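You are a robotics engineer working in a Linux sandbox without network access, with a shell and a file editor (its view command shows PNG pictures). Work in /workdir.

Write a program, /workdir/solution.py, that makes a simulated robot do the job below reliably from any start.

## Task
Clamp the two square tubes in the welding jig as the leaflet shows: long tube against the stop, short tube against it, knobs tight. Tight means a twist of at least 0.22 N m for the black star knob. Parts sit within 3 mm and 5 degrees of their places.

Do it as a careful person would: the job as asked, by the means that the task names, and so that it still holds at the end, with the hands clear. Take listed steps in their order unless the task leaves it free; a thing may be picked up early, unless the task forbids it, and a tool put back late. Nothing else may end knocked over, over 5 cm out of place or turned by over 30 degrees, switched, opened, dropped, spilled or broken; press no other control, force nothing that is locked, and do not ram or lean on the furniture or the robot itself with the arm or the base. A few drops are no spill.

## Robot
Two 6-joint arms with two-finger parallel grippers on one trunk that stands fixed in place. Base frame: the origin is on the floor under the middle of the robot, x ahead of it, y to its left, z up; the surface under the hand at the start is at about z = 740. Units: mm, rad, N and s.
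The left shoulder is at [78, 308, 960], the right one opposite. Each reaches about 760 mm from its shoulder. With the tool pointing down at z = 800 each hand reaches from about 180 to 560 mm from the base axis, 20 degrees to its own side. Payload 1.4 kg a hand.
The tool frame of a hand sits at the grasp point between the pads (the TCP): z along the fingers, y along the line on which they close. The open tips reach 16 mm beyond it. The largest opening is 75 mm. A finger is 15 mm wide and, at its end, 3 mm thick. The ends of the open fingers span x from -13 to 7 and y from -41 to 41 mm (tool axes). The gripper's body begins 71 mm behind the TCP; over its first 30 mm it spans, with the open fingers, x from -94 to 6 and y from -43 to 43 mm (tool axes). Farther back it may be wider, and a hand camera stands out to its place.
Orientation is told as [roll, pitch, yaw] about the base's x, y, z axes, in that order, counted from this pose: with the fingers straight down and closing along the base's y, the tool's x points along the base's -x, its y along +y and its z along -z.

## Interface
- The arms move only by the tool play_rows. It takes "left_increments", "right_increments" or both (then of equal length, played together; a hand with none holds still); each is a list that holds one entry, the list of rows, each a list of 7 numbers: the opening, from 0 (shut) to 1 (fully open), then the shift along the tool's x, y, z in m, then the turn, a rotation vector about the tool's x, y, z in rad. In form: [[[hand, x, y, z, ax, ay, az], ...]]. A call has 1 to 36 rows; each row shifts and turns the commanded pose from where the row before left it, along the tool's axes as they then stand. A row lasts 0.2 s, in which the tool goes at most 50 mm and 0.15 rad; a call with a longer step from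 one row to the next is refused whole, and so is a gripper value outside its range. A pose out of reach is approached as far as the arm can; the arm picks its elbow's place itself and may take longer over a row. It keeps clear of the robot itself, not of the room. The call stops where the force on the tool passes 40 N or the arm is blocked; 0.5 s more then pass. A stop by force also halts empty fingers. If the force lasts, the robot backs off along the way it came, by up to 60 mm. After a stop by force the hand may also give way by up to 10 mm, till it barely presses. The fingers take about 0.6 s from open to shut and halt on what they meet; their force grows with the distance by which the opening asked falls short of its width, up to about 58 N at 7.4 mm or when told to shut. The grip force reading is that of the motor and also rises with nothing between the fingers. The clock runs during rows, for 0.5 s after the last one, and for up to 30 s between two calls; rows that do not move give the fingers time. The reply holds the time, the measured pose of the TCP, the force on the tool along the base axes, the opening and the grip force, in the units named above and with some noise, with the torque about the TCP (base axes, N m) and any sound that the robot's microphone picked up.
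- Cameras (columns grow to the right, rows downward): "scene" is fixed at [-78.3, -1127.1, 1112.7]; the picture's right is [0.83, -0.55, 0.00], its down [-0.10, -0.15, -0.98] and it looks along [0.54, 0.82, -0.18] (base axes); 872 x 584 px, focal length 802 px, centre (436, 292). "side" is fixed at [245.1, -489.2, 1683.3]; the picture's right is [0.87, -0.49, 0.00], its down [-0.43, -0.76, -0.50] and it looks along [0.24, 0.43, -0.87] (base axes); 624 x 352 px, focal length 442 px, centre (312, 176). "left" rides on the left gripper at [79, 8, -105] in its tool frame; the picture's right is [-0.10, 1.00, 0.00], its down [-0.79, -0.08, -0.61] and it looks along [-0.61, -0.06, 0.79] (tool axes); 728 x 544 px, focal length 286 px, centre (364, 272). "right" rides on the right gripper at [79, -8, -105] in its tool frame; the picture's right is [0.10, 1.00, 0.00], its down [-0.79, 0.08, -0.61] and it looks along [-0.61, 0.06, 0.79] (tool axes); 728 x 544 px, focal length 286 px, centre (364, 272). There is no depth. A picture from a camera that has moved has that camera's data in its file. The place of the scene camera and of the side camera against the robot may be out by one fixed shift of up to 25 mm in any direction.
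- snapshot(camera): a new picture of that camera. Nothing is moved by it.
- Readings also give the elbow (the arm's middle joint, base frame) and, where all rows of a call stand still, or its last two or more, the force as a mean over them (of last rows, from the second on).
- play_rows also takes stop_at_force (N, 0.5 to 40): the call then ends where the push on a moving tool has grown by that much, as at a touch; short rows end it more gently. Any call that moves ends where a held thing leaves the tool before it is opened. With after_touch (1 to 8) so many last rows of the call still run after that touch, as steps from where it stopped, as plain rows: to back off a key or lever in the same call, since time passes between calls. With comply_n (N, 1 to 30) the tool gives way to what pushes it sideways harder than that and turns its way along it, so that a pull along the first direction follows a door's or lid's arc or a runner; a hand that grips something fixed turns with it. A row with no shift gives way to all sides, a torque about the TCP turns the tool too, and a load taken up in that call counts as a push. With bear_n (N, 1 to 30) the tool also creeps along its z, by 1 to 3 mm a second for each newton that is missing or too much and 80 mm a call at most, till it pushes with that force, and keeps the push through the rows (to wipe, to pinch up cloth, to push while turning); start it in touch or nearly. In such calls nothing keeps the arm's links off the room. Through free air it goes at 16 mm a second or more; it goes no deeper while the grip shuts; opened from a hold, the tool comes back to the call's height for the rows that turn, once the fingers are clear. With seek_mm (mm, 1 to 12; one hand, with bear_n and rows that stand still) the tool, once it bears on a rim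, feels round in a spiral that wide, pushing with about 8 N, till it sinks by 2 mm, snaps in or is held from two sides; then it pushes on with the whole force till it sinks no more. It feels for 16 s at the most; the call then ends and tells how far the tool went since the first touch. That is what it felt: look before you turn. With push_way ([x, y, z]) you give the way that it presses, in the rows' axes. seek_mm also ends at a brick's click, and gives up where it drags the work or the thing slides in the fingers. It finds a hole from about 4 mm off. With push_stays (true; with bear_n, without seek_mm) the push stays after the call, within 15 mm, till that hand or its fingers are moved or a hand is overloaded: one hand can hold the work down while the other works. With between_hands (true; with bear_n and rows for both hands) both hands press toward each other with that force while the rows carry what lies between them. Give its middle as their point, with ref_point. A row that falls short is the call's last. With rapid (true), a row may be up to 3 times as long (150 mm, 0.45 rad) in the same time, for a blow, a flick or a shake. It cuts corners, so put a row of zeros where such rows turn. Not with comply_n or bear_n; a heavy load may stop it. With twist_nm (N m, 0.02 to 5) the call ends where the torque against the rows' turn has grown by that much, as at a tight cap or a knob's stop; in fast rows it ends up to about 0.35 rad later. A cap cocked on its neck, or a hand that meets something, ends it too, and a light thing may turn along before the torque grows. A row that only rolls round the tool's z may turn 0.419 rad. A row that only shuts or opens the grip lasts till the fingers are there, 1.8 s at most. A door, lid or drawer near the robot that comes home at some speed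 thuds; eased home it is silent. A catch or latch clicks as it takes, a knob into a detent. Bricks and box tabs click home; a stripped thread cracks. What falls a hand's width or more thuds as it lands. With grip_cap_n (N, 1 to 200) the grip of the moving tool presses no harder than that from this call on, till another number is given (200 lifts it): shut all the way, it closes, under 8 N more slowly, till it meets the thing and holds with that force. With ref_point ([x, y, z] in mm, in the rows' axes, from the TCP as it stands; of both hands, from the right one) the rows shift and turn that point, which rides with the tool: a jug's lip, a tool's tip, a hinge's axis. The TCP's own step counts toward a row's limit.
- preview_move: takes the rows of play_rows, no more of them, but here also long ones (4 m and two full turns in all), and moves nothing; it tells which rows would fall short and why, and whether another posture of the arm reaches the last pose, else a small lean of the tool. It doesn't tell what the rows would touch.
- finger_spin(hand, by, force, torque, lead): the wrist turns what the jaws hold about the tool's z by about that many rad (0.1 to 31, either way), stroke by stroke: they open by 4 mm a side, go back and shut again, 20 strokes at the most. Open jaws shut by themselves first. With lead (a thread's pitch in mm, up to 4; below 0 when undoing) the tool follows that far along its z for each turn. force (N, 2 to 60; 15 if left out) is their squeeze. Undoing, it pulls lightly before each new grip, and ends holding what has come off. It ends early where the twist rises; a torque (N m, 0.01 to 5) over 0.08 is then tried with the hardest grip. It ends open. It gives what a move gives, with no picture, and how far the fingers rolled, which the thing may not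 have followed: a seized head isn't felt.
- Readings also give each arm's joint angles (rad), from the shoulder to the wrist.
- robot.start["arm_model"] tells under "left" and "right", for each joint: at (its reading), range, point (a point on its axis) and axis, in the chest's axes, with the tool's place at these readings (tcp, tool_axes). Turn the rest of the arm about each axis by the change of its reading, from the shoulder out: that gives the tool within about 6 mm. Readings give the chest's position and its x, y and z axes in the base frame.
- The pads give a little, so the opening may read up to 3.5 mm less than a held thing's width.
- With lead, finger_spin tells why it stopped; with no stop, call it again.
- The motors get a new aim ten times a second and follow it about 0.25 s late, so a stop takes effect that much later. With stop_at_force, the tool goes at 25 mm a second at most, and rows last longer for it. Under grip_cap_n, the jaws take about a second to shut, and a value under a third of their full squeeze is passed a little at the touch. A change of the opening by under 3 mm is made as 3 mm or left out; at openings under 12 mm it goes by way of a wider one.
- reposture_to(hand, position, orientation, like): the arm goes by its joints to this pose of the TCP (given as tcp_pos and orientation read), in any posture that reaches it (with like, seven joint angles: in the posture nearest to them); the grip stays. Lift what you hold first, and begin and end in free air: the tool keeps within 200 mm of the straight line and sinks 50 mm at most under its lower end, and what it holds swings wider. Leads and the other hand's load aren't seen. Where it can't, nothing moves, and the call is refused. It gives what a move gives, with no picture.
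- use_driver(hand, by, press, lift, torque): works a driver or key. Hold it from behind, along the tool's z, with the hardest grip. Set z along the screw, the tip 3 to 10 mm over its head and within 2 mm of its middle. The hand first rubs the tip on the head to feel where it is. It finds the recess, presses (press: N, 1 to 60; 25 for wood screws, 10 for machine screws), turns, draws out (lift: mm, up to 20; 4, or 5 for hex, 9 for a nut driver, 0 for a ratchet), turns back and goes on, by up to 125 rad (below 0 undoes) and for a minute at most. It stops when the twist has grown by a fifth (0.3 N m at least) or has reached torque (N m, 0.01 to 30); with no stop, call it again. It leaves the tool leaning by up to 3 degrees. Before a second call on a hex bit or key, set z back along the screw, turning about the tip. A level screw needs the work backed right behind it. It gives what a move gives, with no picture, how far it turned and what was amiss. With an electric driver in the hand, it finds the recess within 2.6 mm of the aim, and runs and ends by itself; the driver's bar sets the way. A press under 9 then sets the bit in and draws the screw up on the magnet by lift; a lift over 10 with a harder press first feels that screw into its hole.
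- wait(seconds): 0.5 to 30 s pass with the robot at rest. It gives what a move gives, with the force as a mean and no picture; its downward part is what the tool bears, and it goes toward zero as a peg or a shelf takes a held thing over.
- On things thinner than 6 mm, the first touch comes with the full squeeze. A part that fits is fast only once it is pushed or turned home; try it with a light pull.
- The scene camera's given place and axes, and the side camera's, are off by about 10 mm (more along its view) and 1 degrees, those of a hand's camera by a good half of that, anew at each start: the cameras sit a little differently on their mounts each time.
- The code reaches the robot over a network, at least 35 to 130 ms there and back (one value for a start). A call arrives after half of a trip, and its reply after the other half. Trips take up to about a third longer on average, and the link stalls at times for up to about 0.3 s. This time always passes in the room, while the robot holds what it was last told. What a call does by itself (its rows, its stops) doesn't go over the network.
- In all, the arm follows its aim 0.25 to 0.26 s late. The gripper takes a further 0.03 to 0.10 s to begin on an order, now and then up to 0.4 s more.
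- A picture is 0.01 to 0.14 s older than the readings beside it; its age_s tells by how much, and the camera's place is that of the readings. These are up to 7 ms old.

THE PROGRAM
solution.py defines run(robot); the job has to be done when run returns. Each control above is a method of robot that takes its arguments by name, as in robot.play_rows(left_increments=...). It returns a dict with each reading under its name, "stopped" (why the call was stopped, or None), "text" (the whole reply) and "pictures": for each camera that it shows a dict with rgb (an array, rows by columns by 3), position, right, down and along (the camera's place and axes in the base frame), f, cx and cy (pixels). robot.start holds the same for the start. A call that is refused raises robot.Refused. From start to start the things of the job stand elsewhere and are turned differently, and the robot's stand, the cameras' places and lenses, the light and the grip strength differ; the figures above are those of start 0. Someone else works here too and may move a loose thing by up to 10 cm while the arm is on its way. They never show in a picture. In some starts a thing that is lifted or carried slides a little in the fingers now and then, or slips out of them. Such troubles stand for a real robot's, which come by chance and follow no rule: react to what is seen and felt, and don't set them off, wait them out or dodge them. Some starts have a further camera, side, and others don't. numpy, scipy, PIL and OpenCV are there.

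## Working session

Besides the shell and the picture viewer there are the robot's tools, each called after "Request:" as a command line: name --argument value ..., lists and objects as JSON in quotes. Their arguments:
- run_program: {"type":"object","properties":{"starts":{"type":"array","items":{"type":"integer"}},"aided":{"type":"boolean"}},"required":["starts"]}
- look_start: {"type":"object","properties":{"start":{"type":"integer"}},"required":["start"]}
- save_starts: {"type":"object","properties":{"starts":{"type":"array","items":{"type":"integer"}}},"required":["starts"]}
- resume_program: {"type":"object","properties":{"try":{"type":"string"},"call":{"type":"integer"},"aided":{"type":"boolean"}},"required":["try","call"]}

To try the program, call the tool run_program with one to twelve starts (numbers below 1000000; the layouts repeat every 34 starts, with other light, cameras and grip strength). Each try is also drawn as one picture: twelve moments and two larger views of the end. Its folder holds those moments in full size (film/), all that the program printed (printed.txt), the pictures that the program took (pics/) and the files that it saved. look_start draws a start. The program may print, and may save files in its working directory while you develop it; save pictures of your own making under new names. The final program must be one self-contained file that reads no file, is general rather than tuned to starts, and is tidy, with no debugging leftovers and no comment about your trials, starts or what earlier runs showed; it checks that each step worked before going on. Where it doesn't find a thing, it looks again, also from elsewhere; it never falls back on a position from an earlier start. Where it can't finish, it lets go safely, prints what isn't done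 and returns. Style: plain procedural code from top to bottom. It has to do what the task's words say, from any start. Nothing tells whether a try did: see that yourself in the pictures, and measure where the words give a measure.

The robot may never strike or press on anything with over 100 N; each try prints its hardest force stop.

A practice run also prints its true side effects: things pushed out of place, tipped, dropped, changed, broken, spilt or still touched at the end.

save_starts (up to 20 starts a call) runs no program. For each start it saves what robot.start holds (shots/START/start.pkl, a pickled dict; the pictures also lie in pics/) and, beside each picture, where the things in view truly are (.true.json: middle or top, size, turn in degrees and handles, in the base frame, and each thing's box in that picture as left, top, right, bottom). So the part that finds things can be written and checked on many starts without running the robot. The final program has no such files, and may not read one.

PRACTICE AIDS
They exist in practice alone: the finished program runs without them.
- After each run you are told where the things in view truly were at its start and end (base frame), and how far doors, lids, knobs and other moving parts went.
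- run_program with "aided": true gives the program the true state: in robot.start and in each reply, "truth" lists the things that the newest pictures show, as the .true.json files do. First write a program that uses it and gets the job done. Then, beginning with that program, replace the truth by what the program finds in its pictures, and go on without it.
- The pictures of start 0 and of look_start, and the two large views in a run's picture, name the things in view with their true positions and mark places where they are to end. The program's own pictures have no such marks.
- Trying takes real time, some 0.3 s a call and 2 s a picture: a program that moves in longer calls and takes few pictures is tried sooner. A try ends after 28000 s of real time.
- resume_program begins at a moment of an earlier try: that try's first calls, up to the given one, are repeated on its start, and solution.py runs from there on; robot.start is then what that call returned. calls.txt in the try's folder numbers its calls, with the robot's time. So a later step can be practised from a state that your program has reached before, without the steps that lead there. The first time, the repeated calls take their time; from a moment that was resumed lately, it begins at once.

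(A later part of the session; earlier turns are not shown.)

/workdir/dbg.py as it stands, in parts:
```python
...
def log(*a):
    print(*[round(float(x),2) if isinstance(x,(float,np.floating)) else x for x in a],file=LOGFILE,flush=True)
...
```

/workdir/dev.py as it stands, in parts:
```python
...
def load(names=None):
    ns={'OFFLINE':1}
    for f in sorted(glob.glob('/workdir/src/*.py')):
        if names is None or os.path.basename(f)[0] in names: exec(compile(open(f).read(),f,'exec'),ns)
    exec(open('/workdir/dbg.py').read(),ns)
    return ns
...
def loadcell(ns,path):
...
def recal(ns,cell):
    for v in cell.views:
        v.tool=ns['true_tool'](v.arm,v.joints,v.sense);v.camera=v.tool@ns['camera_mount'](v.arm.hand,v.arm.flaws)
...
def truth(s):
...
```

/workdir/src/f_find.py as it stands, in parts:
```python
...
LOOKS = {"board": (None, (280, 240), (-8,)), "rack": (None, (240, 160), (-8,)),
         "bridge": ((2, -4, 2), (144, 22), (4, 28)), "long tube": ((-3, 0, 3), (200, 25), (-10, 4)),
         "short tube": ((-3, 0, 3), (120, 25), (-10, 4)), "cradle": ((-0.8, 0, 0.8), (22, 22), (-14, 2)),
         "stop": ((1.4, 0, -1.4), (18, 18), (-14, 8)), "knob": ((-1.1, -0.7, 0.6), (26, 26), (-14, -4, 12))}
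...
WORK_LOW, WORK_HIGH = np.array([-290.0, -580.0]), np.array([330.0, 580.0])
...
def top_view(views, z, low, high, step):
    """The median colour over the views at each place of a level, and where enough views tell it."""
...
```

```bash
cd /workdir && cat src/h_act.py src/i_job.py
```

```text
# ---------------------------------------------------------------- keeping track of the things

SURVEY = [(-150, 200), (-150, 400), (10, 410), (170, 400), (170, 220), (10, 240)]


def others_than(cell, thing):
    return [other for other in cell.things if other is not thing and all(other is not arm.held for arm in cell.arms)]


def middle_of(thing):
    return carry(thing.pose, SHAPES[thing.kind].middle)


def refit(cell, thing, views, prior):
    """Bring a thing's pose up to date. Tells whether the views show it about where it was."""
    model, others = SHAPES[thing.kind], others_than(cell, thing)
    fit = best_of(fit_pose(views, model, guess, prior, others, slack=0.5 * (len(views) > 1))
                  for guess in [thing.pose, *search(views, model, [thing.pose], 12, others)])
    log("  refit", thing.kind, fit.score, fit.count, difference(fit.pose, thing.pose, model.middle) * [1, 1, 1, 57, 57, 57])  #DBG
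    there = fit.score > 0.55 and fit.count > 20
    if there:
        thing.pose = grounded(cell, thing.kind, fit.pose)
    return there


def look_over(cell, arm, places, count, near=260):
    take_turn(cell, arm)
    return [view for x, y in places for view in look_at(cell, arm, np.array([x, y, BENCH]), near, near + 60, count)]


def look_for(cell, kind):
    """Search for a missing thing: around where it was last, farther around, and then all over the bench."""
    place, anywhere = cell.last_seen.get(kind, np.zeros(3)), np.array(SURVEY + [(0, 70), (-160, 40), (150, 70)])
    arms = sorted(cell.arms, key=lambda arm: size(carry(arm.base, shoulder(arm.hand))[:2] - place[:2]))
    rounds = [([(arm, anywhere * [1, SIDE[arm.hand]], 3, 230) for arm in arms], 1000)]
    if kind in cell.last_seen:
        rounds[:0] = [([(arms[0], [place[:2]], 4, 200)], 150), ([(arms[0], circle(100, 0, place, 5)[:, :2], 2, 220)], 260)]
    views = []
    for tours, reach in rounds:
        if missing(cell, kind):
            cell.ground = STUD_TOP
            views += [view for tour in tours for view in look_over(cell, *tour)]
            cell.ground = BENCH
            review(cell, views, place, reach)


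def review(cell, views, place, reach):
    """Check the loose things within reach of a place against new views, and add those that turn up."""
    gone = []
    for thing in cell.things:
        chosen = best_views(views, middle_of(thing), [], 5)
        if not thing.placed and size((middle_of(thing) - place)[:2]) < reach and len(chosen) > 2:
            gone += [] if refit(cell, thing, chosen, rest_leeway(thing.kind)) else [thing]
    cell.things = [thing for thing in cell.things if thing not in gone]
    cell.last_seen.update({thing.kind: middle_of(thing) for thing in gone})
    detect(cell, views, np.maximum(place[:2] - reach, WORK_LOW), np.minimum(place[:2] + reach, WORK_HIGH))
    cell.things += [thing for thing in gone if thing.kind in SLABS and missing(cell, thing.kind)]


def lose(cell, thing, why):
    """Strike a thing off the list, so that it is looked for again."""
    cell.things.remove(thing)
    cell.last_seen[thing.kind] = middle_of(thing)
    raise Trouble("the %s %s" % (thing.kind, why))


def plate_in(cell, view):
    """Where this view shows the plate; this takes up what the calibration leaves."""
    plate = cell.things[0]
    for prior in (leeway(1, 0.2), leeway(3, 0.8)):
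        fit = fit_pose([view], SHAPES["plate"], plate.pose, prior, others_than(cell, plate), slack=0)
        if fit.score > 0.6:
            break
    log("  plate", fit.score, fit.count, difference(fit.pose, plate.pose, np.zeros(3)) * [1, 1, 1, 57, 57, 57])  #DBG
    return fit.pose if fit.score > 0.5 else plate.pose


# ---------------------------------------------------------------- holding

def miss(arm, tool):
    return difference(tool_of(arm), tool, np.zeros(3))


def settle(arm, tool, within):
    for _ in range(4):
        glide(arm, tool)
        if size(miss(arm, tool)[:3]) < within:
            break


def backed_off(tool, distance):
    """The tool's pose farther up, in the plane of the fingers."""
    return shifted(tool, distance * unit(Z - tool[2, 1] * tool[:3, 1]))


def check_held(cell, arm):
    """Make sure that the held thing is still between the fingers."""
    thing = arm.held
    thing.pose = tool_of(arm) @ arm.grip
    if arm.width < 0.5 * arm.held_width:
        arm.held = None
        lose(cell, thing, "slipped out of the fingers")


def measure_grip(cell, arm, view, level=None):
    """Measure how the held thing sits between the fingers. With a level, it rests at that height."""
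    check_held(cell, arm)
    model, tool, guess = SHAPES[arm.held.kind], view.tool, view.tool @ arm.grip
    pads, view.held = carry(tool, PADS), []
    lever = pads - carry(guess, model.middle)
    if level is None:
        prior = leeway((1.5, 0.4, 1.5), (1, 6, 1.5), tool[:3, :3], lever)
    else:
        guess = shifted(guess, (level - guess[2, 3]) * Z)
        prior = leeway((1.5, 0.4, 1.5), (1, 3, 1.5), tool[:3, :3], lever) + leeway((99, 99, 0.7), 99)
    fit = fit_pose([view], model, guess, prior, spreads=(4, 3, 2, 1.5, 1, 1), slack=0)
    if fit.score < 0.7 and fit.count > 30:
        slips = [nudged(guess, np.r_[-slide * Z, swing * DEG * tool[:3, 1]], pads)
                 for slide in ((0, 4, 8, 12) if level is None else (0,)) for swing in (0, 10, -10, 22, -22, 36, -36)]
        slipped = best_of(fit_pose([view], model, slip, prior, spreads=(4, 3, 2, 1.5, 1, 1), slack=0) for slip in slips)
        fit = slipped if slipped.score > max(fit.score + 0.1, 0.6) else fit
    log("  in hand", level, fit.score, fit.count, difference(inverse(tool) @ fit.pose, arm.grip, carry(inverse(arm.grip), 8 * Z)) * [1, 1, 1, 57, 57, 57], "width", arm.width)  #DBG
    if fit.score < 0.3 and fit.count > 30 and level is None:
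        raise Trouble("the %s sits oddly in the fingers" % arm.held.kind)
    if fit.score > 0.45:
        arm.grip = inverse(tool) @ fit.pose
    view.held = [Record(kind=arm.held.kind, pose=tool @ arm.grip, halo=1.5)]


def pick_up(cell, plan):
    arm, thing = plan.arm, plan.thing
    take_turn(cell, arm)
    offset, arm.opening = inverse(thing.pose) @ plan.tool, FULL_OPENING
    travel_above(cell, arm, backed_off(plan.tool, 40), 10)
    if not refit(cell, thing, [look(cell, arm)], leeway((3, 3, 0.7), (2, 2, 4))):
        lose(cell, thing, "is no longer where it was")
    tool = thing.pose @ offset
    askew = min((inverse(offset) @ likeness for likeness, _ in likenesses(thing.kind)), key=lambda grip: size(grip - plan.grip))
    slant = size(difference(askew, plan.grip, np.zeros(3))[3:])
    opening = arm.opening = plan.width + 15 * slant + 2 * FINGER_ROOM
    glide(arm, backed_off(tool, 30))
    settle(arm, tool, 2)
    log("  at grip", miss(arm, tool) * [1, 1, 1, 57, 57, 57], arm.force, "slant", slant / DEG)  #DBG
    if size(miss(arm, tool)[:3]) < 5:
        if slant > 0.2:
            glide(arm, backed_off(tool, -16 * slant), 0.07, free=False)
        set_fingers(arm, 0)
    log("  closed", miss(arm, tool) * [1, 1, 1, 57, 57, 57], arm.width, arm.force, arm.reply[arm.hand + "_finger_force"])  #DBG
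    if not plan.width - 5 < arm.width < plan.width + 4 + 15 * slant:
        set_fingers(arm, opening)
        glide(arm, backed_off(tool, 45))
        lose(cell, thing, "was not gripped as meant")
    astray = difference(inverse(tool_of(arm)) @ tool, np.eye(4), np.zeros(3))
    arm.held, arm.held_width = thing, plan.width
    arm.grip = nudged(plan.grip, astray * [1, 0, 1, 0, 1, 0], np.zeros(3))
    rise = sunk(height_map(cell, 4, [thing]), thing.kind, thing.pose[None])[0]
    glide(arm, shifted(tool_of(arm), (rise + 20) * Z), 0.2)
    check_held(cell, arm)
    if slant > 0.05 and arm.width > plan.width + 1 and thing.kind != "knob":
        arm.grip, arm.held_width = askew, round(arm.width)
        raise Trouble("the %s is held askew" % thing.kind)


def let_go(arm):
    """Ease off, open the fingers and draw them back."""
    tool = tool_of(arm)
    glide(arm, tool, free=False)
    set_fingers(arm, arm.held_width + 2 * FINGER_ROOM)
    arm.held.pose, arm.held = tool @ arm.grip, None
    glide(arm, backed_off(tool, 45), 0.3)


def advance(arm, tool, way, start, end):
    """Move the tool by stages along a way through a pose till it is held up. Tells how far it got."""
    for stage in np.linspace(start, end, int(np.ceil((end - start) / 5)) + 1):
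        glide(arm, shifted(tool, stage * way), 0.07, free=False)
        got = miss(arm, tool)[:3] @ way
        log("    stage", stage, miss(arm, tool) * [1, 1, 1, 57, 57, 57], arm.force)  #DBG
        if stage - got > 5.5:
            break
    return got


def has_room(cell, arm, tool):
    """Whether the hand can take this pose, give or take a little."""
    joints, reachable = eased(arm, tool[None])
    lean = size(difference(true_tool(arm, joints[0]), tool, np.zeros(3))[3:])
    gap = clearance(height_map(cell, 2, [arm.held]), tool[None], hand_points(arm.held_width))[0]
    return reachable[0] and lean < 4 * DEG and gap > -3


def seat(cell, arm, target, depth):
    """Lower the held thing into its place by light taps, with a new look and aim after each."""
    level = None
    for tap in range(20):
        view = look(cell, arm)
        measure_grip(cell, arm, view)
        if not has_room(cell, arm, target @ inverse(arm.grip)):
            raise Trouble("the %s has shifted in the fingers" % arm.held.kind)
        plate = plate_in(cell, view)
        if level is not None:
            measure_grip(cell, arm, view, carry(plate, target[:3, 3])[2] + level)
            log("  touch off", difference(view.tool @ arm.grip, plate @ target, np.zeros(3)) * [1, 1, 1, 57, 57, 57])  #DBG
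        spiral = turn(Z, 2.4 * tap) @ X * 0.6 * max(tap - 3, 0) ** 0.5
        tool = shifted(plate @ target @ inverse(arm.grip), spiral)
        for height in (13, 9, 5):
            glide(arm, shifted(tool, (depth + height) * Z), 0.2)
        left = -advance(arm, tool, -Z, 7 - depth, 12)
        check_held(cell, arm)
        if left < depth - 5:
            log("  seated after", tap + 1, left)  #DBG
            return
        level = depth - 0.5 if abs(left - depth) < 4 else None
        if level is None:
            glide(arm, shifted(tool_of(arm), 10 * Z), 0.2)
    raise Trouble("the %s doesn't go into its place" % arm.held.kind)


def carry_to(cell, arm, tool, height):
    try:
        travel_above(cell, arm, tool, height)
    finally:
        check_held(cell, arm)


def set_down(cell, arm, tool):
    """Put the held thing down on the level or into a hole, to be taken with another grip."""
    target = tool @ arm.grip
    in_hole = arm.held.kind in PINNED and np.linalg.norm(HOLES - target[:3, 3], axis=1).min() < 1
    carry_to(cell, arm, tool, 25 + PIN * in_hole)
    if in_hole:
        seat(cell, arm, target, PIN)
    else:
        with contextlib.suppress(Trouble):
            measure_grip(cell, arm, look(cell, arm))
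        advance(arm, target @ inverse(arm.grip), -Z, -3, 12)
    let_go(arm)


def shove(cell, tube, goal):
    """Slide a tube along its cradles with the shut fingers, till it touches."""
    plan = plan_shove(cell, tube, goal)
    log("shove", plan.arm.hand, plan.cost, plan.touch[:3, 2], plan.touch[:3, 1])  #DBG
    if not np.isfinite(plan.cost):
        raise Trouble("no hand can push the %s home" % tube.kind)
    arm = plan.arm
    take_turn(cell, arm)
    arm.opening = 0
    travel_above(cell, arm, plan.start, 30)
    settle(arm, plan.start, 2)
    glide(arm, shifted(plan.touch, 16 * goal[:3, 0]), 0.07, free=False)
    log("  shoved", miss(arm, plan.touch) * [1, 1, 1, 57, 57, 57], arm.force)  #DBG
    gap = -miss(arm, plan.touch)[:3] @ goal[:3, 0]
    glide(arm, plan.start, 0.2)
    arm.opening, tube.pose = FULL_OPENING, shifted(goal, -max(gap, 0) * goal[:3, 0])
    glide(arm, shifted(plan.start, 30 * Z))
    if gap > 4:
        raise Trouble("the %s doesn't slide home" % tube.kind)


def free_hand(cell, arm):
    """Set down what the hand holds at a handy free place, or else right below it, and open the fingers."""
    if arm.held:
        grip = Record(tools=inverse(arm.grip)[None], widths=np.array([arm.held_width]), drawbacks=np.zeros(1))
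        stations, drawbacks = way_stations(cell, arm.held, 400)
        costs, tools = grip_costs(arm, height_map(cell, 4, [arm.held]), arm.held.kind, stations, grip, likenesses(arm.held.kind))
        costs = costs[:, 0] + np.where(drawbacks > 0, drawbacks, 5)
        if np.isfinite(costs.min()):
            with contextlib.suppress(Trouble):
                glide(arm, shifted(tool_of(arm), 30 * Z))
                set_down(cell, arm, tools[costs.argmin(), 0].astype(float))
    if arm.held:
        advance(arm, tool_of(arm), -Z, 5, tool_of(arm)[2, 3] - BENCH)
        let_go(arm)
    if arm.opening == 0:
        set_fingers(arm, arm.width + 2 * FINGER_ROOM)


# ---------------------------------------------------------------- screwing

THREAD_LENGTH, THREAD_PITCH = 7.3, 1.25
KNOB_WIDTH = 35.4
TIGHT = 0.48


def turn_knob(arm, poses, start, end):
    """One stroke; where the knob resists, on by small steps. Tells whether it has become tight."""
    angle = start
    while angle < end - 1:
        if follow(arm, eased(arm, poses(np.r_[np.arange(angle + 10, end, 10), end]))[0], 0.65, free=False, twist_nm=0.3):
            return False
        angle = max(angle + 1, angle - miss(arm, poses([angle])[0])[5] / DEG)
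        twists = [0.0]
        while angle < end + 6 and (len(twists) < 5 or max(twists[-2:]) > 0.12):
            angle += 3
            follow(arm, eased(arm, poses([angle]))[0], free=False)
            twists.append(arm.reply[arm.hand + "_ft_torque"][2])
            log("    twist", angle, twists[-1], miss(arm, poses([angle])[0]) * [1, 1, 1, 57, 57, 57], arm.reply["stopped"], [line for line in arm.reply["text"].split("\n") if "sound" in line or "crack" in line])  #DBG
            if np.mean(twists[-2:]) > TIGHT:
                return True
    return False


def screw_down(cell, knob, goal):
    """Turn a knob that sits on its stud, stroke by stroke, till it is tight."""
    plan = plan_strokes(cell, knob, goal)
    log("strokes", plan.arm.hand, plan.cost, plan.start, plan.end, "tilt", np.arcsin(plan.tool[2, :2]) / DEG, plan.tool[:3, 3])  #DBG
    if not np.isfinite(plan.cost):
        raise Trouble("no hand can turn the knob")
    arm, height = plan.arm, np.clip(knob.pose[2, 3] - goal[2, 3], 0, THREAD_LENGTH)

    def poses(angles, rise=0):
        return shifted(goal, (max(height, 0) + rise) * Z) @ frames(np.zeros(3), spins(2, -np.array(angles) * DEG)) @ plan.tool

    take_turn(cell, arm)
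    arm.opening = KNOB_WIDTH + 2 * FINGER_ROOM
    travel_above(cell, arm, poses([plan.start])[0], 35)
    goal = plate_in(cell, look(cell, arm)) @ goal
    settle(arm, poses([plan.start])[0], 2)
    tight = False
    while not tight and height > -THREAD_LENGTH:
        set_fingers(arm, 0)
        if not 26 < arm.width < KNOB_WIDTH + 2:
            break
        tight = turn_knob(arm, functools.partial(poses, rise=-2 * (height > 4)), plan.start, plan.end)
        log("  stroke", height, arm.width, miss(arm, poses([plan.end])[0]) * [1, 1, 1, 57, 57, 57], arm.force, arm.reply[arm.hand + "_ft_torque"])  #DBG
        height -= THREAD_PITCH * (plan.end - plan.start) / 360
        if not tight:
            set_fingers(arm, KNOB_WIDTH + 2 * FINGER_ROOM)
            follow(arm, eased(arm, poses(np.arange(plan.end, plan.start - 1, -10)))[0])
    arm.held, arm.held_width, arm.grip = knob, KNOB_WIDTH, inverse(plan.tool)
    let_go(arm)
    return tight


# ---------------------------------------------------------------- the job

TUBE_LEVEL = 20.5
STEPS = [("cradle", spun(Z, PI / 2, (50, 50, 0))), ("cradle", spun(Z, PI / 2, (50, -50, 0))),
         ("cradle", frame((0, 0, 0))), ("cradle", frame((-50, 0, 0))), ("stop", frame((50, 100, 0))),
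         ("long tube", spun(Z, PI / 2, (50, -11.5, TUBE_LEVEL))), ("short tube", frame((-22.5, 0, TUBE_LEVEL))),
         ("bridge", frame((-25, 0, 0)))] + [("knob", frame((*stud, 41))) for stud in STUDS]
# How far above its place a thing first meets the jig.
ENTRY = {"cradle": PIN, "stop": PIN, "long tube": 16, "short tube": 16, "bridge": STUD_TOP - 33, "knob": STUD_TOP - 41}


def get_ready(cell):
    """Calibrate both arms and find the parts."""
    for arm in cell.arms:
        park(cell, arm)
    for arm in cell.arms[::-1]:
        take_turn(cell, arm)
        arm.base = cell.arms[-1].base
        lock_on_plate(cell, arm)
        gauge_arm(cell, arm)
        look_over(cell, arm, np.array(SURVEY) * [1, SIDE[arm.hand]], 2)
    for view in cell.views:
        view.tool = true_tool(view.arm, view.joints, view.sense)
        view.camera = view.tool @ camera_mount(view.arm.hand, view.arm.flaws)
    cell.ground = BENCH
    detect(cell, cell.views)
    for kind in [kind for kind in STOCK if missing(cell, kind)][:1]:
        look_for(cell, kind)


def fit_in(cell, arm, tool, goal):
    """Put the held thing into its place in the jig. A tube is then slid along till it touches."""
    thing, target = arm.held, tool @ arm.grip
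    carry_to(cell, arm, tool, max(ENTRY[thing.kind] + 12, 38 * (thing.kind in TUBES)))
    seat(cell, arm, target, ENTRY[thing.kind])
    let_go(arm)
    if thing.kind in TUBES:
        shove(cell, thing, goal)


def in_place(cell, thing, goal):
    """Whether the pictures show the thing at the goal. Where the first leaves doubt, more are taken."""
    model, arm = SHAPES[thing.kind], cell.working
    alike = min((goal @ likeness for likeness, _ in likenesses(thing.kind)), key=lambda pose: size(pose - thing.pose))
    prior = leeway((5, 0.7, 1) if thing.kind in TUBES else (0.5, 0.5, 4), (3, 3, 6), goal[:3, :3])
    guesses = [thing.pose] + [shifted(alike, rise * Z) for rise in (0, 6, 12)]
    counted = [1, 1, thing.kind not in ROUND]
    if thing.kind == "knob":
        guesses += [guess @ spun(Z, angle * DEG) for guess in guesses[1:3] for angle in (15, 30, 45)]
    if thing.kind in TUBES:
        guesses += [shifted(alike, -gap * goal[:3, 0]) for gap in (4, 8, 12)]
    views = [look(cell, arm)]
    for more in (0, 2, 2):
        views += look_at(cell, arm, carry(goal, model.middle), 150, 200, more) if more else []
        for view in views[-more:]:
            view.camera = inverse(plate_in(cell, view)) @ view.camera
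        fit = best_of(fit_pose(views, model, guess, prior, others_than(cell, thing), slack=0.3) for guess in guesses)
        error = difference(fit.pose, alike, np.zeros(3))
        ends_seen = goal[:3, 0] @ fit.weight[:3, :3] @ goal[:3, 0] > 1.5
        log("  in place", fit.score, fit.count, error * [1, 1, 1, 57, 57, 57], goal[:3, 0] @ fit.weight[:3, :3] @ goal[:3, 0])  #DBG
        if fit.score > 0.55 and ends_seen and size(error[:3]) < 2.6 and size(error[3:] * counted) < 4 * DEG:
            return True
    if fit.score < 0.55:
        lose(cell, thing, "is not in its place")
    thing.pose = fit.pose
    return False


def bring(cell, kind, goal, variety):
    """Take a thing of this kind one stage toward its place. Returns it once it has arrived."""
    entry = shifted(goal, -TUBE_GAP * goal[:3, 0] * (kind in TUBES))
    loose = [thing for thing in cell.things if thing.kind == kind and not thing.placed]
    in_the_way = [thing for thing in loose if distance_from(cell.things[0], middle_of(thing)) < 0]
    plan = min((plan_transfer(cell, thing, entry, variety) for thing in in_the_way or loose), key=lambda plan: plan.cost)
    log(kind, plan.arm.hand, plan.cost, "direct" if plan.direct else "VIA", plan.width, "tilt", np.arcsin(plan.tool[2, :2]) / DEG, plan.thing.pose[:3, 3], slope(plan.thing.pose) / DEG)  #DBG
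    if not np.isfinite(plan.cost):
        lose(cell, plan.thing, "lies where no grip takes it to its place")
    pick_up(cell, plan)
    tool = plan.target @ inverse(plan.arm.grip)
    if plan.direct:
        fit_in(cell, plan.arm, tool, goal)
        return plan.thing
    set_down(cell, plan.arm, tool)
    return None


def on_stud(cell, goal):
    """The knob that already sits on the stud of this goal, if any."""
    return next((thing for thing in cell.things if thing.kind == "knob" and slope(thing.pose) < 0.2
                 and size((thing.pose - goal)[:2, 3]) < 4 and (thing.pose - goal)[2, 3] < ENTRY["knob"] - 3), None)


def install(cell, kind, goal):
    """Bring a thing into its place and check it there, trying again where something goes wrong."""
    setbacks = 0
    for _ in range(10):
        if missing(cell, kind):
            look_for(cell, kind)
        if all(thing.placed for thing in cell.things if thing.kind == kind):
            raise Trouble("the %s is not to be found" % kind)
        try:
            thing = on_stud(cell, goal) if kind == "knob" else None
            thing = thing or bring(cell, kind, goal, 0.3 * setbacks)
            if thing:
                fast = kind != "knob" or screw_down(cell, thing, goal)
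                if not (in_place(cell, thing, goal) and fast):
                    raise Trouble("the %s does not sit right" % kind)
                thing.pose, thing.placed = goal, True
                return
        except Trouble as trouble:
            print("Trying again:", trouble)
            log("SETBACK", trouble)  #DBG
            setbacks += 1
            free_hand(cell, cell.working)
        checkpoint(cell, "stage")  #DBG
    raise Trouble("the %s does not get into its place" % kind)


def run(robot):
    robot = Counted(robot)  #DBG
    cell, done = set_up(robot), 0
    try:
        get_ready(cell)
        checkpoint(cell, "ready")  #DBG
        for kind, goal in STEPS:
            install(cell, kind, goal)
            checkpoint(cell, kind)  #DBG
            done += 1
    except (Trouble, robot.Refused) as trouble:
        print("Stopped: %s. Not done: %s." % (trouble, ", ".join(kind for kind, _ in STEPS[done:])))
    dump(cell)  #DBG
    for arm in cell.arms:
        with contextlib.suppress(Trouble, robot.Refused):
            free_hand(cell, arm)
            park(cell, arm)
```

```bash
cd /workdir && cat src/c_fit.py dbg.py dev.py t27.py t28.py t11.py t15.py x7.py show.py
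```

```text
# ---------------------------------------------------------------- fitting edges

def project(view, points):
    """Pixels and depths of points."""
    local = (points - view.camera[:3, 3]) @ view.camera[:3, :3]
    depth = np.maximum(local[..., 2], 1e-3)
    return local[..., :2] / depth[..., None] * view.focal + view.centre, depth


def rays(view, pixels):
    pixels = np.asarray(pixels, float)
    local = np.concatenate([(pixels - view.centre) / view.focal, np.ones(pixels.shape[:-1] + (1,))], -1)
    return local @ view.camera[:3, :3].T


def on_level(view, pixels, z):
    """Where the rays of pixels meet a level plane."""
    along, eye = rays(view, pixels), view.camera[:3, 3]
    return eye + along * ((z - eye[2]) / np.minimum(along[..., 2:], -1e-3))


def sample(image, pixels):
    pixels = pixels.astype(np.float32)
    return cv2.remap(image, pixels[..., 0], pixels[..., 1], cv2.INTER_LINEAR,
                     borderMode=cv2.BORDER_REPLICATE).astype(np.float32)


def hidden(points, eye, solids, margin):
    """Which points the solids, grown by the margin, hide from the eye."""
    covered = np.zeros(len(points), bool)
    for body in solids:
        outside = points @ body.planes[:, :3].T + body.planes[:, 3] - margin
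        rate = (eye - points) @ body.planes[:, :3].T
        crossing = -outside / np.where(np.abs(rate) < 1e-9, 1e-9, rate)
        enter = np.where(rate < 0, crossing, 0).max(1)
        leave = np.where(rate >= 0, crossing, 1).min(1)
        covered |= np.minimum(leave, 1) > np.maximum(enter, 0)
    return covered


def in_sight(view, points, others):
    """Which points lie in the picture, behind neither the hand nor other things."""
    pixels, depth = project(view, points)
    height, width = view.clear.shape
    seen = (depth > 20) & np.all((pixels > 4) & (pixels < [width - 5, height - 5]), axis=1)
    columns, rows = np.clip(pixels.round(), 0, [width - 1, height - 1]).astype(int).T
    doubtful = seen & ~view.clear[rows, columns]
    if doubtful.any():
        into = inverse(view.tool)
        seen[doubtful] = ~hidden(carry(into, points[doubtful]), carry(into, view.camera[:3, 3]), view.hand, 1.5)
    for thing in [*others, *view.held]:
        into, model = inverse(thing.pose), SHAPES[thing.kind]
        local, eye = carry(into, points[seen]), carry(into, view.camera[:3, 3])
        near = hidden(local, eye, model.bounds, thing.halo)
        if near.any():
            near[near] = hidden(local[near], eye, model.solids, thing.halo)
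            seen[seen] = ~near
    return seen


def visible_edges(view, model, pose, others):
    eye = carry(inverse(pose), view.camera[:3, 3])
    sight = eye - model.edges[:, :3]
    first = np.sum(sight * model.edges[:, 6:9], axis=1) > 0
    second = np.sum(sight * model.edges[:, 9:12], axis=1) > 0
    edges = model.edges[(first != second) | (first & model.sharp)]
    edges = edges[~hidden(edges[:, :3], eye, model.solids, -0.2)]
    return edges[in_sight(view, carry(pose, edges[:, :3]), others)]


def find_edges(view, pixels, across, spread):
    """Along each line, the offset of the likeliest edge and how clear that edge is."""
    reach = int(np.ceil(2.5 * spread)) + 2
    offsets = np.arange(-reach, reach + 0.1, 0.5)
    lines = pixels[:, None] + offsets[:, None] * across[:, None]
    along = across[:, None, ::-1] * [1, -1]
    colours = sample(view.image, lines + 0.8 * along) + sample(view.image, lines - 0.8 * along)
    change = (colours[:, 3:] - colours[:, :-3]) / (colours[:, 3:] + colours[:, :-3] + 100).mean(2, keepdims=True) ** 0.5
    grey = change.mean(2)
    strength = np.sqrt(grey ** 2 + 2 * ((change - grey[..., None]) ** 2).sum(2))
    before, here, after = strength[:, :-2], strength[:, 1:-1], strength[:, 2:]
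    places = offsets[2:-3] + 0.25 + 0.25 * (after - before) / np.maximum(2 * here - before - after, 1e-6)
    clarity = np.where((here >= before) & (here > after), here ** 2 / (here ** 2 + 0.4), 0)
    best = np.argmax(clarity * here ** 0.3 * np.exp(-0.5 * np.minimum((places / spread) ** 2, 50)), axis=1)
    rows = np.arange(len(pixels))
    clarity = clarity[rows, best]
    return np.where(clarity > 0, places[rows, best], 0), clarity


def edge_equations(view, edges, pose, pivot, spread):
    """Offsets of the picture's edges from the model's, and their rates with a nudge."""
    points = carry(pose, edges[:, :3])
    pixels, depth = project(view, points)
    along = unit(project(view, points + 0.1 * edges[:, 3:6] @ pose[:3, :3].T)[0] - pixels)
    across = along[:, ::-1] * [1, -1]
    offsets, clarity = find_edges(view, pixels, across, spread)
    radial = np.sum(across * (pixels - view.centre), axis=1)
    pull = np.c_[across * view.focal, -radial] / depth[:, None] @ view.camera[:3, :3].T
    return np.c_[pull, np.cross(points - pivot, pull)], offsets, clarity


def leeway(shift, angle, axes=np.eye(3), lever=np.zeros(3)):
    """The weight of a guess that holds to so many mm and degrees along the axes, at a lever's end."""
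    spreads = np.r_[np.broadcast_to(shift, 3), np.broadcast_to(angle, 3) * DEG]
    basis = np.kron(np.eye(2), axes)
    basis[3:, :3] = np.cross(lever, axes.T).T
    return basis @ np.diag(spreads ** -2.0) @ basis.T


def fit_pose(views, model, guess, prior, others=(), spreads=(4, 3, 2, 1.5, 1, 1), slack=0.8):
    """Move the model from the guess onto the edges in the views, each of which may be off by the slack."""
    give = np.diag(np.repeat([slack, 0.15 * DEG * slack], 3) ** 2)
    fit = Record(pose=guess, score=0.0, count=0, weight=np.zeros((6, 6)))
    errors = {view: np.zeros(6) for view in views}
    for step, spread in enumerate(spreads):
        pivot = carry(fit.pose, model.middle)
        if step % 3 == 0:
            seen = {view: visible_edges(view, model, fit.pose, others) for view in views}
        found = {view: edge_equations(view, edges, nudged(fit.pose, errors[view], pivot), pivot, spread)
                 for view, edges in seen.items() if len(edges)}
        if not found:
            break
        drift = difference(fit.pose, guess, model.middle)
        moves = {view: np.zeros(6) for view in found}
        for _ in range(3):
            terms = {}
            for view, (rates, offsets, clarity) in found.items():
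                trusted = rates.T * 0.3 * clarity / (1 + ((offsets - rates @ moves[view]) / spread) ** 2) ** 2
                soften = np.linalg.inv(np.eye(6) + trusted @ rates @ give)
                terms[view] = soften @ trusted @ rates, soften @ trusted @ (offsets + rates @ errors[view])
            fit.weight, pull = map(sum, zip(*terms.values()))
            change = np.linalg.solve(fit.weight + prior, pull - prior @ drift)
            moves = {view: change + give @ (pull - weight @ change) - errors[view] for view, (weight, pull) in terms.items()}
        marks = [clarity * np.exp(-0.5 * (offsets - rates @ moves[view]) ** 2) for view, (rates, offsets, clarity) in found.items()]
        for view in found:
            errors[view] = errors[view] + moves[view] - change
        fit.pose = nudged(fit.pose, change, pivot)
        fit.score, fit.count = float(np.concatenate(marks).mean()), sum(map(len, marks))
    return fit


def best_of(fits):
    """The fit that the pictures bear out best; one with few edges in sight counts for less."""
    return max(fits, key=lambda fit: fit.score * fit.count / (fit.count + 20))


import pickle,time
np.set_printoptions(suppress=True,precision=2,linewidth=220)
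import sys as _sys
LOGFILE=_sys.stdout if 'OFFLINE' in globals() else open('log.txt','w')
def log(*a):
    print(*[round(float(x),2) if isinstance(x,(float,np.floating)) else x for x in a],file=LOGFILE,flush=True)
def pack_view(v):
    d={k:x for k,x in v.__dict__.items() if k not in('image','clear','hand','arm','held') and not k.startswith('_')}
    d['jpg']=cv2.imencode('.webp',v.image,[cv2.IMWRITE_WEBP_QUALITY,101])[1];d['mask']=cv2.imencode('.png',v.clear.astype(np.uint8))[1]
    d['h']=v.arm.hand;d['held']=[(t.kind,t.pose) for t in v.held];d['solids']=[(b.corners,b.planes) for b in v.hand]
    return d
def plain(t):return {k:x for k,x in t.__dict__.items() if isinstance(x,(str,float,int,bool,np.ndarray,np.generic,type(None)))}
def dump(cell,name='cell.pkl',first=0):
    pickle.dump(dict(views=[pack_view(v) for v in cell.views[first:]],arms=[dict(plain(a),sightings=[s.__dict__ for s in a.sightings]) for a in cell.arms],
        things=[plain(t) for t in cell.things],working=cell.working and cell.working.hand,ground=cell.ground),open(name,'wb'))
class Counted:
    def __init__(s,robot,n=0):s.robot=robot;s.n=n;s.start=robot.start;s.Refused=robot.Refused
    def __getattr__(s,name):
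        f=getattr(s.robot,name)
        def g(**k):
            s.n+=1;return f(**k)
        return g
def checkpoint(cell,tag=''):
    for a in cell.arms:
        if a.held:a.heldi=cell.things.index(a.held)
    n=cell.arms[0].robot.n;log('== checkpoint',n,tag,'t',cell.arms[0].reply['time_s'],cell.arms[1].reply['time_s'],'views',len(cell.views),'cpu',time.process_time());dump(cell,'state%d.pkl'%n,len(cell.views))
def restore(robot,path):
    d=pickle.load(open(path,'rb'));robot=Counted(robot,int(path.split('state')[1][:-4]))
    cell=Record(arms=[],things=[Record(**t) for t in d['things']],views=[],ground=d['ground'],working=None,last_seen={},random=np.random.default_rng(0))
    for a in d['arms']:
        arm=Record(**a);arm.robot=robot;arm.sightings=[Record(**s) for s in arm.sightings];arm.reply=dict(time_s=0);cell.arms.append(arm)
        if arm.hand==d['working']:cell.working=arm
        if 'held' not in a:arm.held=cell.things[arm.heldi]
    return cell
import glob,pickle,sys,os
def load(names=None):
    ns={'OFFLINE':1}
    for f in sorted(glob.glob('/workdir/src/*.py')):
        if names is None or os.path.basename(f)[0] in names: exec(compile(open(f).read(),f,'exec'),ns)
    exec(open('/workdir/dbg.py').read(),ns)
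    return ns
def overlay(ns,view,items,half=None,centre=None,k=4,gamma=.7,others=()):
    import numpy as np,cv2
    im=np.clip(255*(np.maximum(view.image[...,::-1],0)/255.)**gamma,0,255).astype(np.uint8)
    o=np.zeros(2)
    if half:
        c=ns['project'](view,np.array([centre]))[0][0].round().astype(int);c=np.clip(c,-half,[728+half,544+half]);o=c-half
        im=cv2.warpAffine(im,np.float32([[1,0,-o[0]],[0,1,-o[1]]]),(2*half,2*half))
    im=cv2.resize(im,None,fx=k,fy=k,interpolation=cv2.INTER_CUBIC)
    for model,pose in items:
        e=ns['visible_edges'](view,model,pose,others)
        for u in ns['project'](view,ns['carry'](pose,e[:,:3]))[0]:
            cv2.circle(im,tuple((((u-o+.5)*k-.5)*4).round().astype(int).tolist()),4 if k>=2 else 2,(0,255,0),-1,cv2.LINE_AA,2)
    return im

def loadcell(ns,path):
    import numpy as np,cv2
    R=ns['Record'];d=pickle.load(open(path,'rb'))
    cell=R(arms=[R(hand=a['hand'],base=a['base'],flaws=a['flaws'],sightings=[R(**s) for s in a['sightings']],held=None,width=75,opening=75,sense=np.zeros(6)) for a in d['arms']],things=[R(**t) for t in d['things']],views=[],ground=-26.,working=None,last_seen={},random=np.random.default_rng(0))
    for v in d['views']:
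        v=dict(v);im=cv2.imdecode(v.pop('jpg'),1);m=cv2.imdecode(v.pop('mask'),0)>0
        v['held']=[R(kind=k,pose=p,halo=1.5) for k,p in v['held']];v['hand']=[R(corners=c,planes=p) for c,p in v.pop('solids')]
        cell.views.append(R(image=im,clear=m,arm=cell.arms[v['h']=='right'],**v))
    return cell
def recal(ns,cell):
    for v in cell.views:
        v.tool=ns['true_tool'](v.arm,v.joints,v.sense);v.camera=v.tool@ns['camera_mount'](v.arm.hand,v.arm.flaws)
def show(v,g=.7):
    import numpy as np
    return np.clip(255*(v.image[...,::-1]/255.)**g,0,255).astype(np.uint8)
def truth(s):
    import numpy as np
    from truth import things
    T=things(s%34);pl=np.array([t for t in T if 'plate' in t['name']][0]['centre']);pl[2]=766;out=[]
    for t in T:
        n=t['name'];k='long tube' if 'long' in n else 'short tube' if 'short' in n else n.split()[-1]
        if k not in('leaflet','plate') and not any(o[0]==k and np.linalg.norm(o[1]+pl-t['centre'])<6 for o in out):out.append((k,np.array(t['centre'])-pl,t['yaw'],t['tilt']))
    return out
from t15 import *
import resource,cProfile,pstats
c=loadcell(ns,'runs/025_start10/state360.pkl');t=[t for t in c.things if t.kind=='stop'][0];t0=time.time()
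pr=cProfile.Profile();pr.enable()
p=plan_transfer(c,t,STEPS[4][1],0);pr.disable();print(time.time()-t0,p.cost,p.direct,resource.getrusage(0).ru_maxrss/1e3,'MB',{k:len(grips_of(k).tools) for k in PINCHES})
pstats.Stats(pr).sort_stats('cumtime').print_stats(9)
from dev import *
ns=load();globals().update(ns)
c=loadcell(ns,sys.argv[1]+'/cell.pkl');p=np.array(eval(sys.argv[2]),float)
print(len(c.views));vs=best_views(c.views,p,[],6);print([c.views.index(v) for v in vs])
ims=[overlay(ns,v,[],half=60,centre=p,k=3) for v in vs];ims+=[ims[0]*0]*(6-len(ims))
cv2.imwrite(sys.argv[3],np.hstack(ims[:4]))
from dev import *
from sheet import sheet
ns=load();globals().update(ns)
verbose='-v' in sys.argv
if not verbose:ns['log']=lambda *a:None
for path in [a for a in sys.argv[1:] if a!='-v']:
    s=int(path.split('start')[1].strip('/'))
    c=loadcell(ns,f'{path}/cell.pkl')
    if os.path.exists(f'{path}/flaws.pkl'):
        for arm,f in zip(c.arms,pickle.load(open(f'{path}/flaws.pkl','rb'))):arm.flaws=f
    recal(ns,c)
    c.things=[Record(kind="plate",pose=np.eye(4),halo=0.),Record(kind='leaflet',pose=np.eye(4),halo=-30.)];t=time.time()
    detect(c,c.views);out=[]
    for k,p,yaw,tilt in truth(s):
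        m=[t for t in c.things if t.kind==k]
        if not m:out.append(k+' MISSING');continue
        b=min(m,key=lambda t:size(carry(t.pose,SHAPES[k].middle)-p));d=size(carry(b.pose,SHAPES[k].middle)-p);e=slope(b.pose)/DEG-tilt
        if k in TUBES:e=(e+45)%90-45
        out.append('%s %.1f/%.0f m%.2f%s'%(k[:5],d,e,b.score,' BAD' if d>4 or abs(e)>5 else ''))
    print(s,'%.0fs'%(time.time()-t),' | '.join(out))
    pickle.dump([t.__dict__ for t in c.things],open(f'{path}/things.pkl','wb'))
from dev import *
ns=load();globals().update(ns)
def ready(path):
    if os.path.exists(f'{path}/things.pkl'):
        c=loadcell(ns,f'{path}/cell.pkl')
        if os.path.exists(f'{path}/flaws.pkl'):
            for arm,f in zip(c.arms,pickle.load(open(f'{path}/flaws.pkl','rb'))):arm.flaws=f
        c.things=[Record(**t) for t in pickle.load(open(f'{path}/things.pkl','rb'))]
    else:c=loadcell(ns,min(glob.glob(f'{path}/state*.pkl'),key=lambda f:int(f.split('state')[-1][:-4])))
    for t in c.things[2:]:t.pose=grounded(c,t.kind,t.pose)
    return c
if __name__=='__main__':
  for path in sys.argv[1:]:
    c=ready(path);print(path)
    for kind,goal in STEPS:
        t0=time.time();entry=shifted(goal,-TUBE_GAP*goal[:3,0]*(kind in TUBES))
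        plans=[plan_transfer(c,t,entry,0) for t in c.things if t.kind==kind and not t.placed]
        p=min(plans,key=lambda p:p.cost)
        if time.time()-t0>5 or p.cost>4:print('  %-10s'%kind,'%.1fs'%(time.time()-t0),np.array([q.cost for q in plans]),p.arm.hand,'direct' if p.direct else 'VIA','w',p.width,'tilt %.0f lean %.0f'%(np.arcsin(p.tool[2,0])/DEG,np.arcsin(p.tool[2,1])/DEG),'slope %.0f'%(slope(p.thing.pose)/DEG),p.thing.pose[:3,3],flush=True)
        p.thing.pose=goal;p.thing.placed=True
        if kind=='knob':
            q=plan_strokes(c,p.thing,goal)
            if q.cost>2:print('   strokes',q.cost,q.arm.hand,q.start,q.end)
import os,glob as _g
def run(robot):
    p=[float(x) for x in robot.start['right_tcp_pos']+robot.start['left_tcp_pos']]
    for path,first,last in CASES:
        cell=restore(robot,path)
        if all(size(forward(a.hand,a.joints)[:3,3]-robot.start[a.hand+'_tcp_pos'])<3 for a in cell.arms):break
    else:raise Exception('no state')
    note(cell.working,robot.start)
    try:
        for kind,goal in STEPS[first:last]:
            install(cell,kind,goal);checkpoint(cell,kind)
    except Trouble as t:print('TROUBLE',t)
    finally:dump(cell)
CASES=[('/workdir/runs/020_start0/state401.pkl',5,7),('/workdir/runs/020_start5/state251.pkl',5,7)]
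import sys,glob,re
# compact digest of run logs
for a in sys.argv[1:]:
  for d in sorted(glob.glob('/workdir/runs/%s*'%a)):
    L=open(d+'/log.txt').read().split('\n');print('#',d.split('/')[-1]);i=next((k for k,l in enumerate(L) if 'checkpoint' in l and 'ready' in l),-1);out=''
    for l in L[i+1:]:
        if re.match(r'(cradle|stop|long tube|short tube|bridge|knob|strokes) ',l):out+='\n'+re.sub(r'\s+',' ',l)
        elif 'seated after' in l:out+=' |taps '+l.split()[2]
        elif l.startswith('  in place'):out+=' |ok? '+l.split()[2]
        elif l.startswith('  refit') and float(l.split('[')[0].split()[-2])<.66:out+=' |'+' '.join(l.split('[')[0].split())
        elif l.startswith('  in hand') and float(l.split()[3])<.55:out+=' |hand '+l.split()[3]
        elif 'SETBACK' in l:out+='\n  '+l
        elif 'stopped' in l and 'torque grew' not in l:out+='\n  '+l[:170]
        elif 'checkpoint' in l:out+=' @'+l.split()[2]
    print(out.lstrip('\n'))
```

```bash
cd /workdir && cat > t30.py <<'E'
from dev import *
ns=load();globals().update(ns)
ims=[]
for s in (7,14):
    c=loadcell(ns,f'runs/025_start{s}/cell.pkl');print(len(c.views),[(k,p.round()) for k,p,*_ in truth(s) if k=='knob'])
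    vs=c.views[:60]
    recal(ns,c)
    col,valid=top_view(vs,-4,WORK_LOW,WORK_HIGH,2.5)
    contrast = np.log((col + np.float32(12)) / (cv2.medianBlur(col, 41) + np.float32(12)))
    tint=np.log1p(np.maximum(contrast@np.float32(LOOKS['knob'][0]),0))
    a=(255*(col[...,::-1]/255.)**.7).astype(np.uint8)*valid[...,None];b=np.dstack([np.clip(tint*300,0,255).astype(np.uint8)]*3)
    ims.append(np.hstack([a,b]))
cv2.imwrite('o.png',cv2.resize(np.vstack(ims),None,fx=1.6,fy=1.6))
E
python3 t30.py
```

```text
188 [('knob', array([-208., -278.,   -9.])), ('knob', array([-222., -343.,  -12.]))]
250 [('knob', array([-125., -196.,    6.])), ('knob', array([-233., -365.,   -9.]))]
```

View /workdir/o.png

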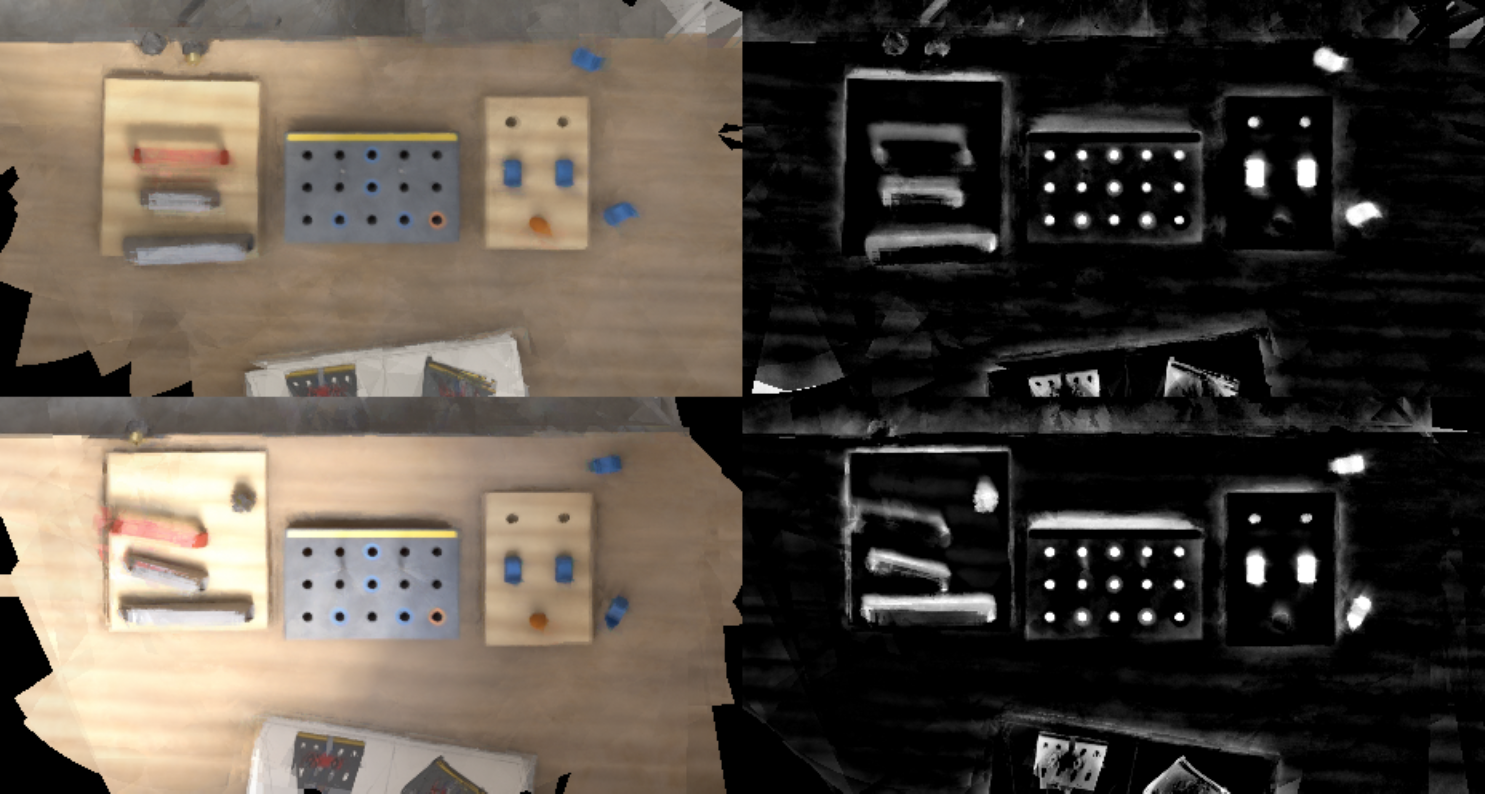

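```bash
cd /workdir && ls runs/*/cell.pkl | tr '\n' ' '; du -sh runs; df -h . | tail -1; cat > t30.py <<'E'
from dev import *
ns=load();globals().update(ns)
ims=[]
for s in (7,14):
    c=loadcell(ns,f'runs/025_start{s}/cell.pkl')
    vs=c.views[:52]
    recal(ns,c)
    col,valid=top_view(vs,-8,WORK_LOW,WORK_HIGH,2.5)
    logs=np.log(col+np.float32(12))
    r=sum(cv2.cornerMinEigenVal(cv2.GaussianBlur(logs[...,k],(0,0),0.7),11,ksize=3) for k in range(3))**.5
    print(np.percentile(r,[10,50,90,99]))
    for k,p,*_ in truth(s):
        i,j=((p[:2]-WORK_LOW)/2.5).round().astype(int);print(k,r[i,j])
    a=(255*(col[...,::-1]/255.)**.7).astype(np.uint8)*valid[...,None];b=np.dstack([np.clip(r*2000,0,255).astype(np.uint8)]*3)
    ims.append(np.hstack([a,b]))
cv2.imwrite('o.png',cv2.resize(np.vstack(ims),None,fx=1.6,fy=1.6))
E
python3 t30.py
```

```text
runs/008_start3/cell.pkl runs/009_start19/cell.pkl runs/009_start38/cell.pkl runs/009_start39/cell.pkl runs/009_start40/cell.pkl runs/009_start50/cell.pkl runs/009_start58/cell.pkl runs/009_start62/cell.pkl runs/009_start66/cell.pkl runs/010_start22/cell.pkl runs/015_start22/cell.pkl runs/016_start22/cell.pkl runs/017_start22/cell.pkl runs/018_start22/cell.pkl runs/019_start0/cell.pkl runs/019_start1/cell.pkl runs/019_start2/cell.pkl runs/019_start22/cell.pkl runs/020_start0/cell.pkl runs/020_start1/cell.pkl runs/020_start24/cell.pkl runs/020_start28/cell.pkl runs/020_start3/cell.pkl runs/020_start30/cell.pkl runs/020_start4/cell.pkl runs/020_start5/cell.pkl runs/022_start0/cell.pkl runs/024_start0/cell.pkl runs/025_start11/cell.pkl runs/025_start12/cell.pkl runs/025_start13/cell.pkl runs/025_start14/cell.pkl runs/025_start15/cell.pkl runs/025_start16/cell.pkl runs/025_start17/cell.pkl runs/025_start6/cell.pkl runs/025_start7/cell.pkl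 runs/025_start8/cell.pkl runs/025_start9/cell.pkl 4.3G	runs
/dev/vda        252G  6.1G   76G   8% /
[nan nan nan nan]
knob 0.23268045
knob 0.20693782
cradle 0.08199031
cradle 0.09283374
cradle 0.087078154
cradle 0.09828623
rack 0.041691493
long tube 0.047420133
stop 0.35240117
bridge 0.040351428
short tube 0.03370948
board 0.035692405
[nan nan nan nan]
knob 0.33929572
knob 0.2728113
cradle 0.1969025
cradle 0.0909931
cradle 0.15365781
cradle 0.19228527
rack 0.03814754
long tube 0.0442999
stop 0.3936111
bridge 0.04364431
short tube 0.06303119
board 0.24968536/workdir/t30.py:10: RuntimeWarning: invalid value encountered in sqrt
  r=sum(cv2.cornerMinEigenVal(cv2.GaussianBlur(logs[...,k],(0,0),0.7),11,ksize=3) for k in range(3))**.5
/workdir/t30.py:14: RuntimeWarning: invalid value encountered in cast
  a=(255*(col[...,::-1]/255.)**.7).astype(np.uint8)*valid[...,None];b=np.dstack([np.clip(r*2000,0,255).astype(np.uint8)]*3)
```

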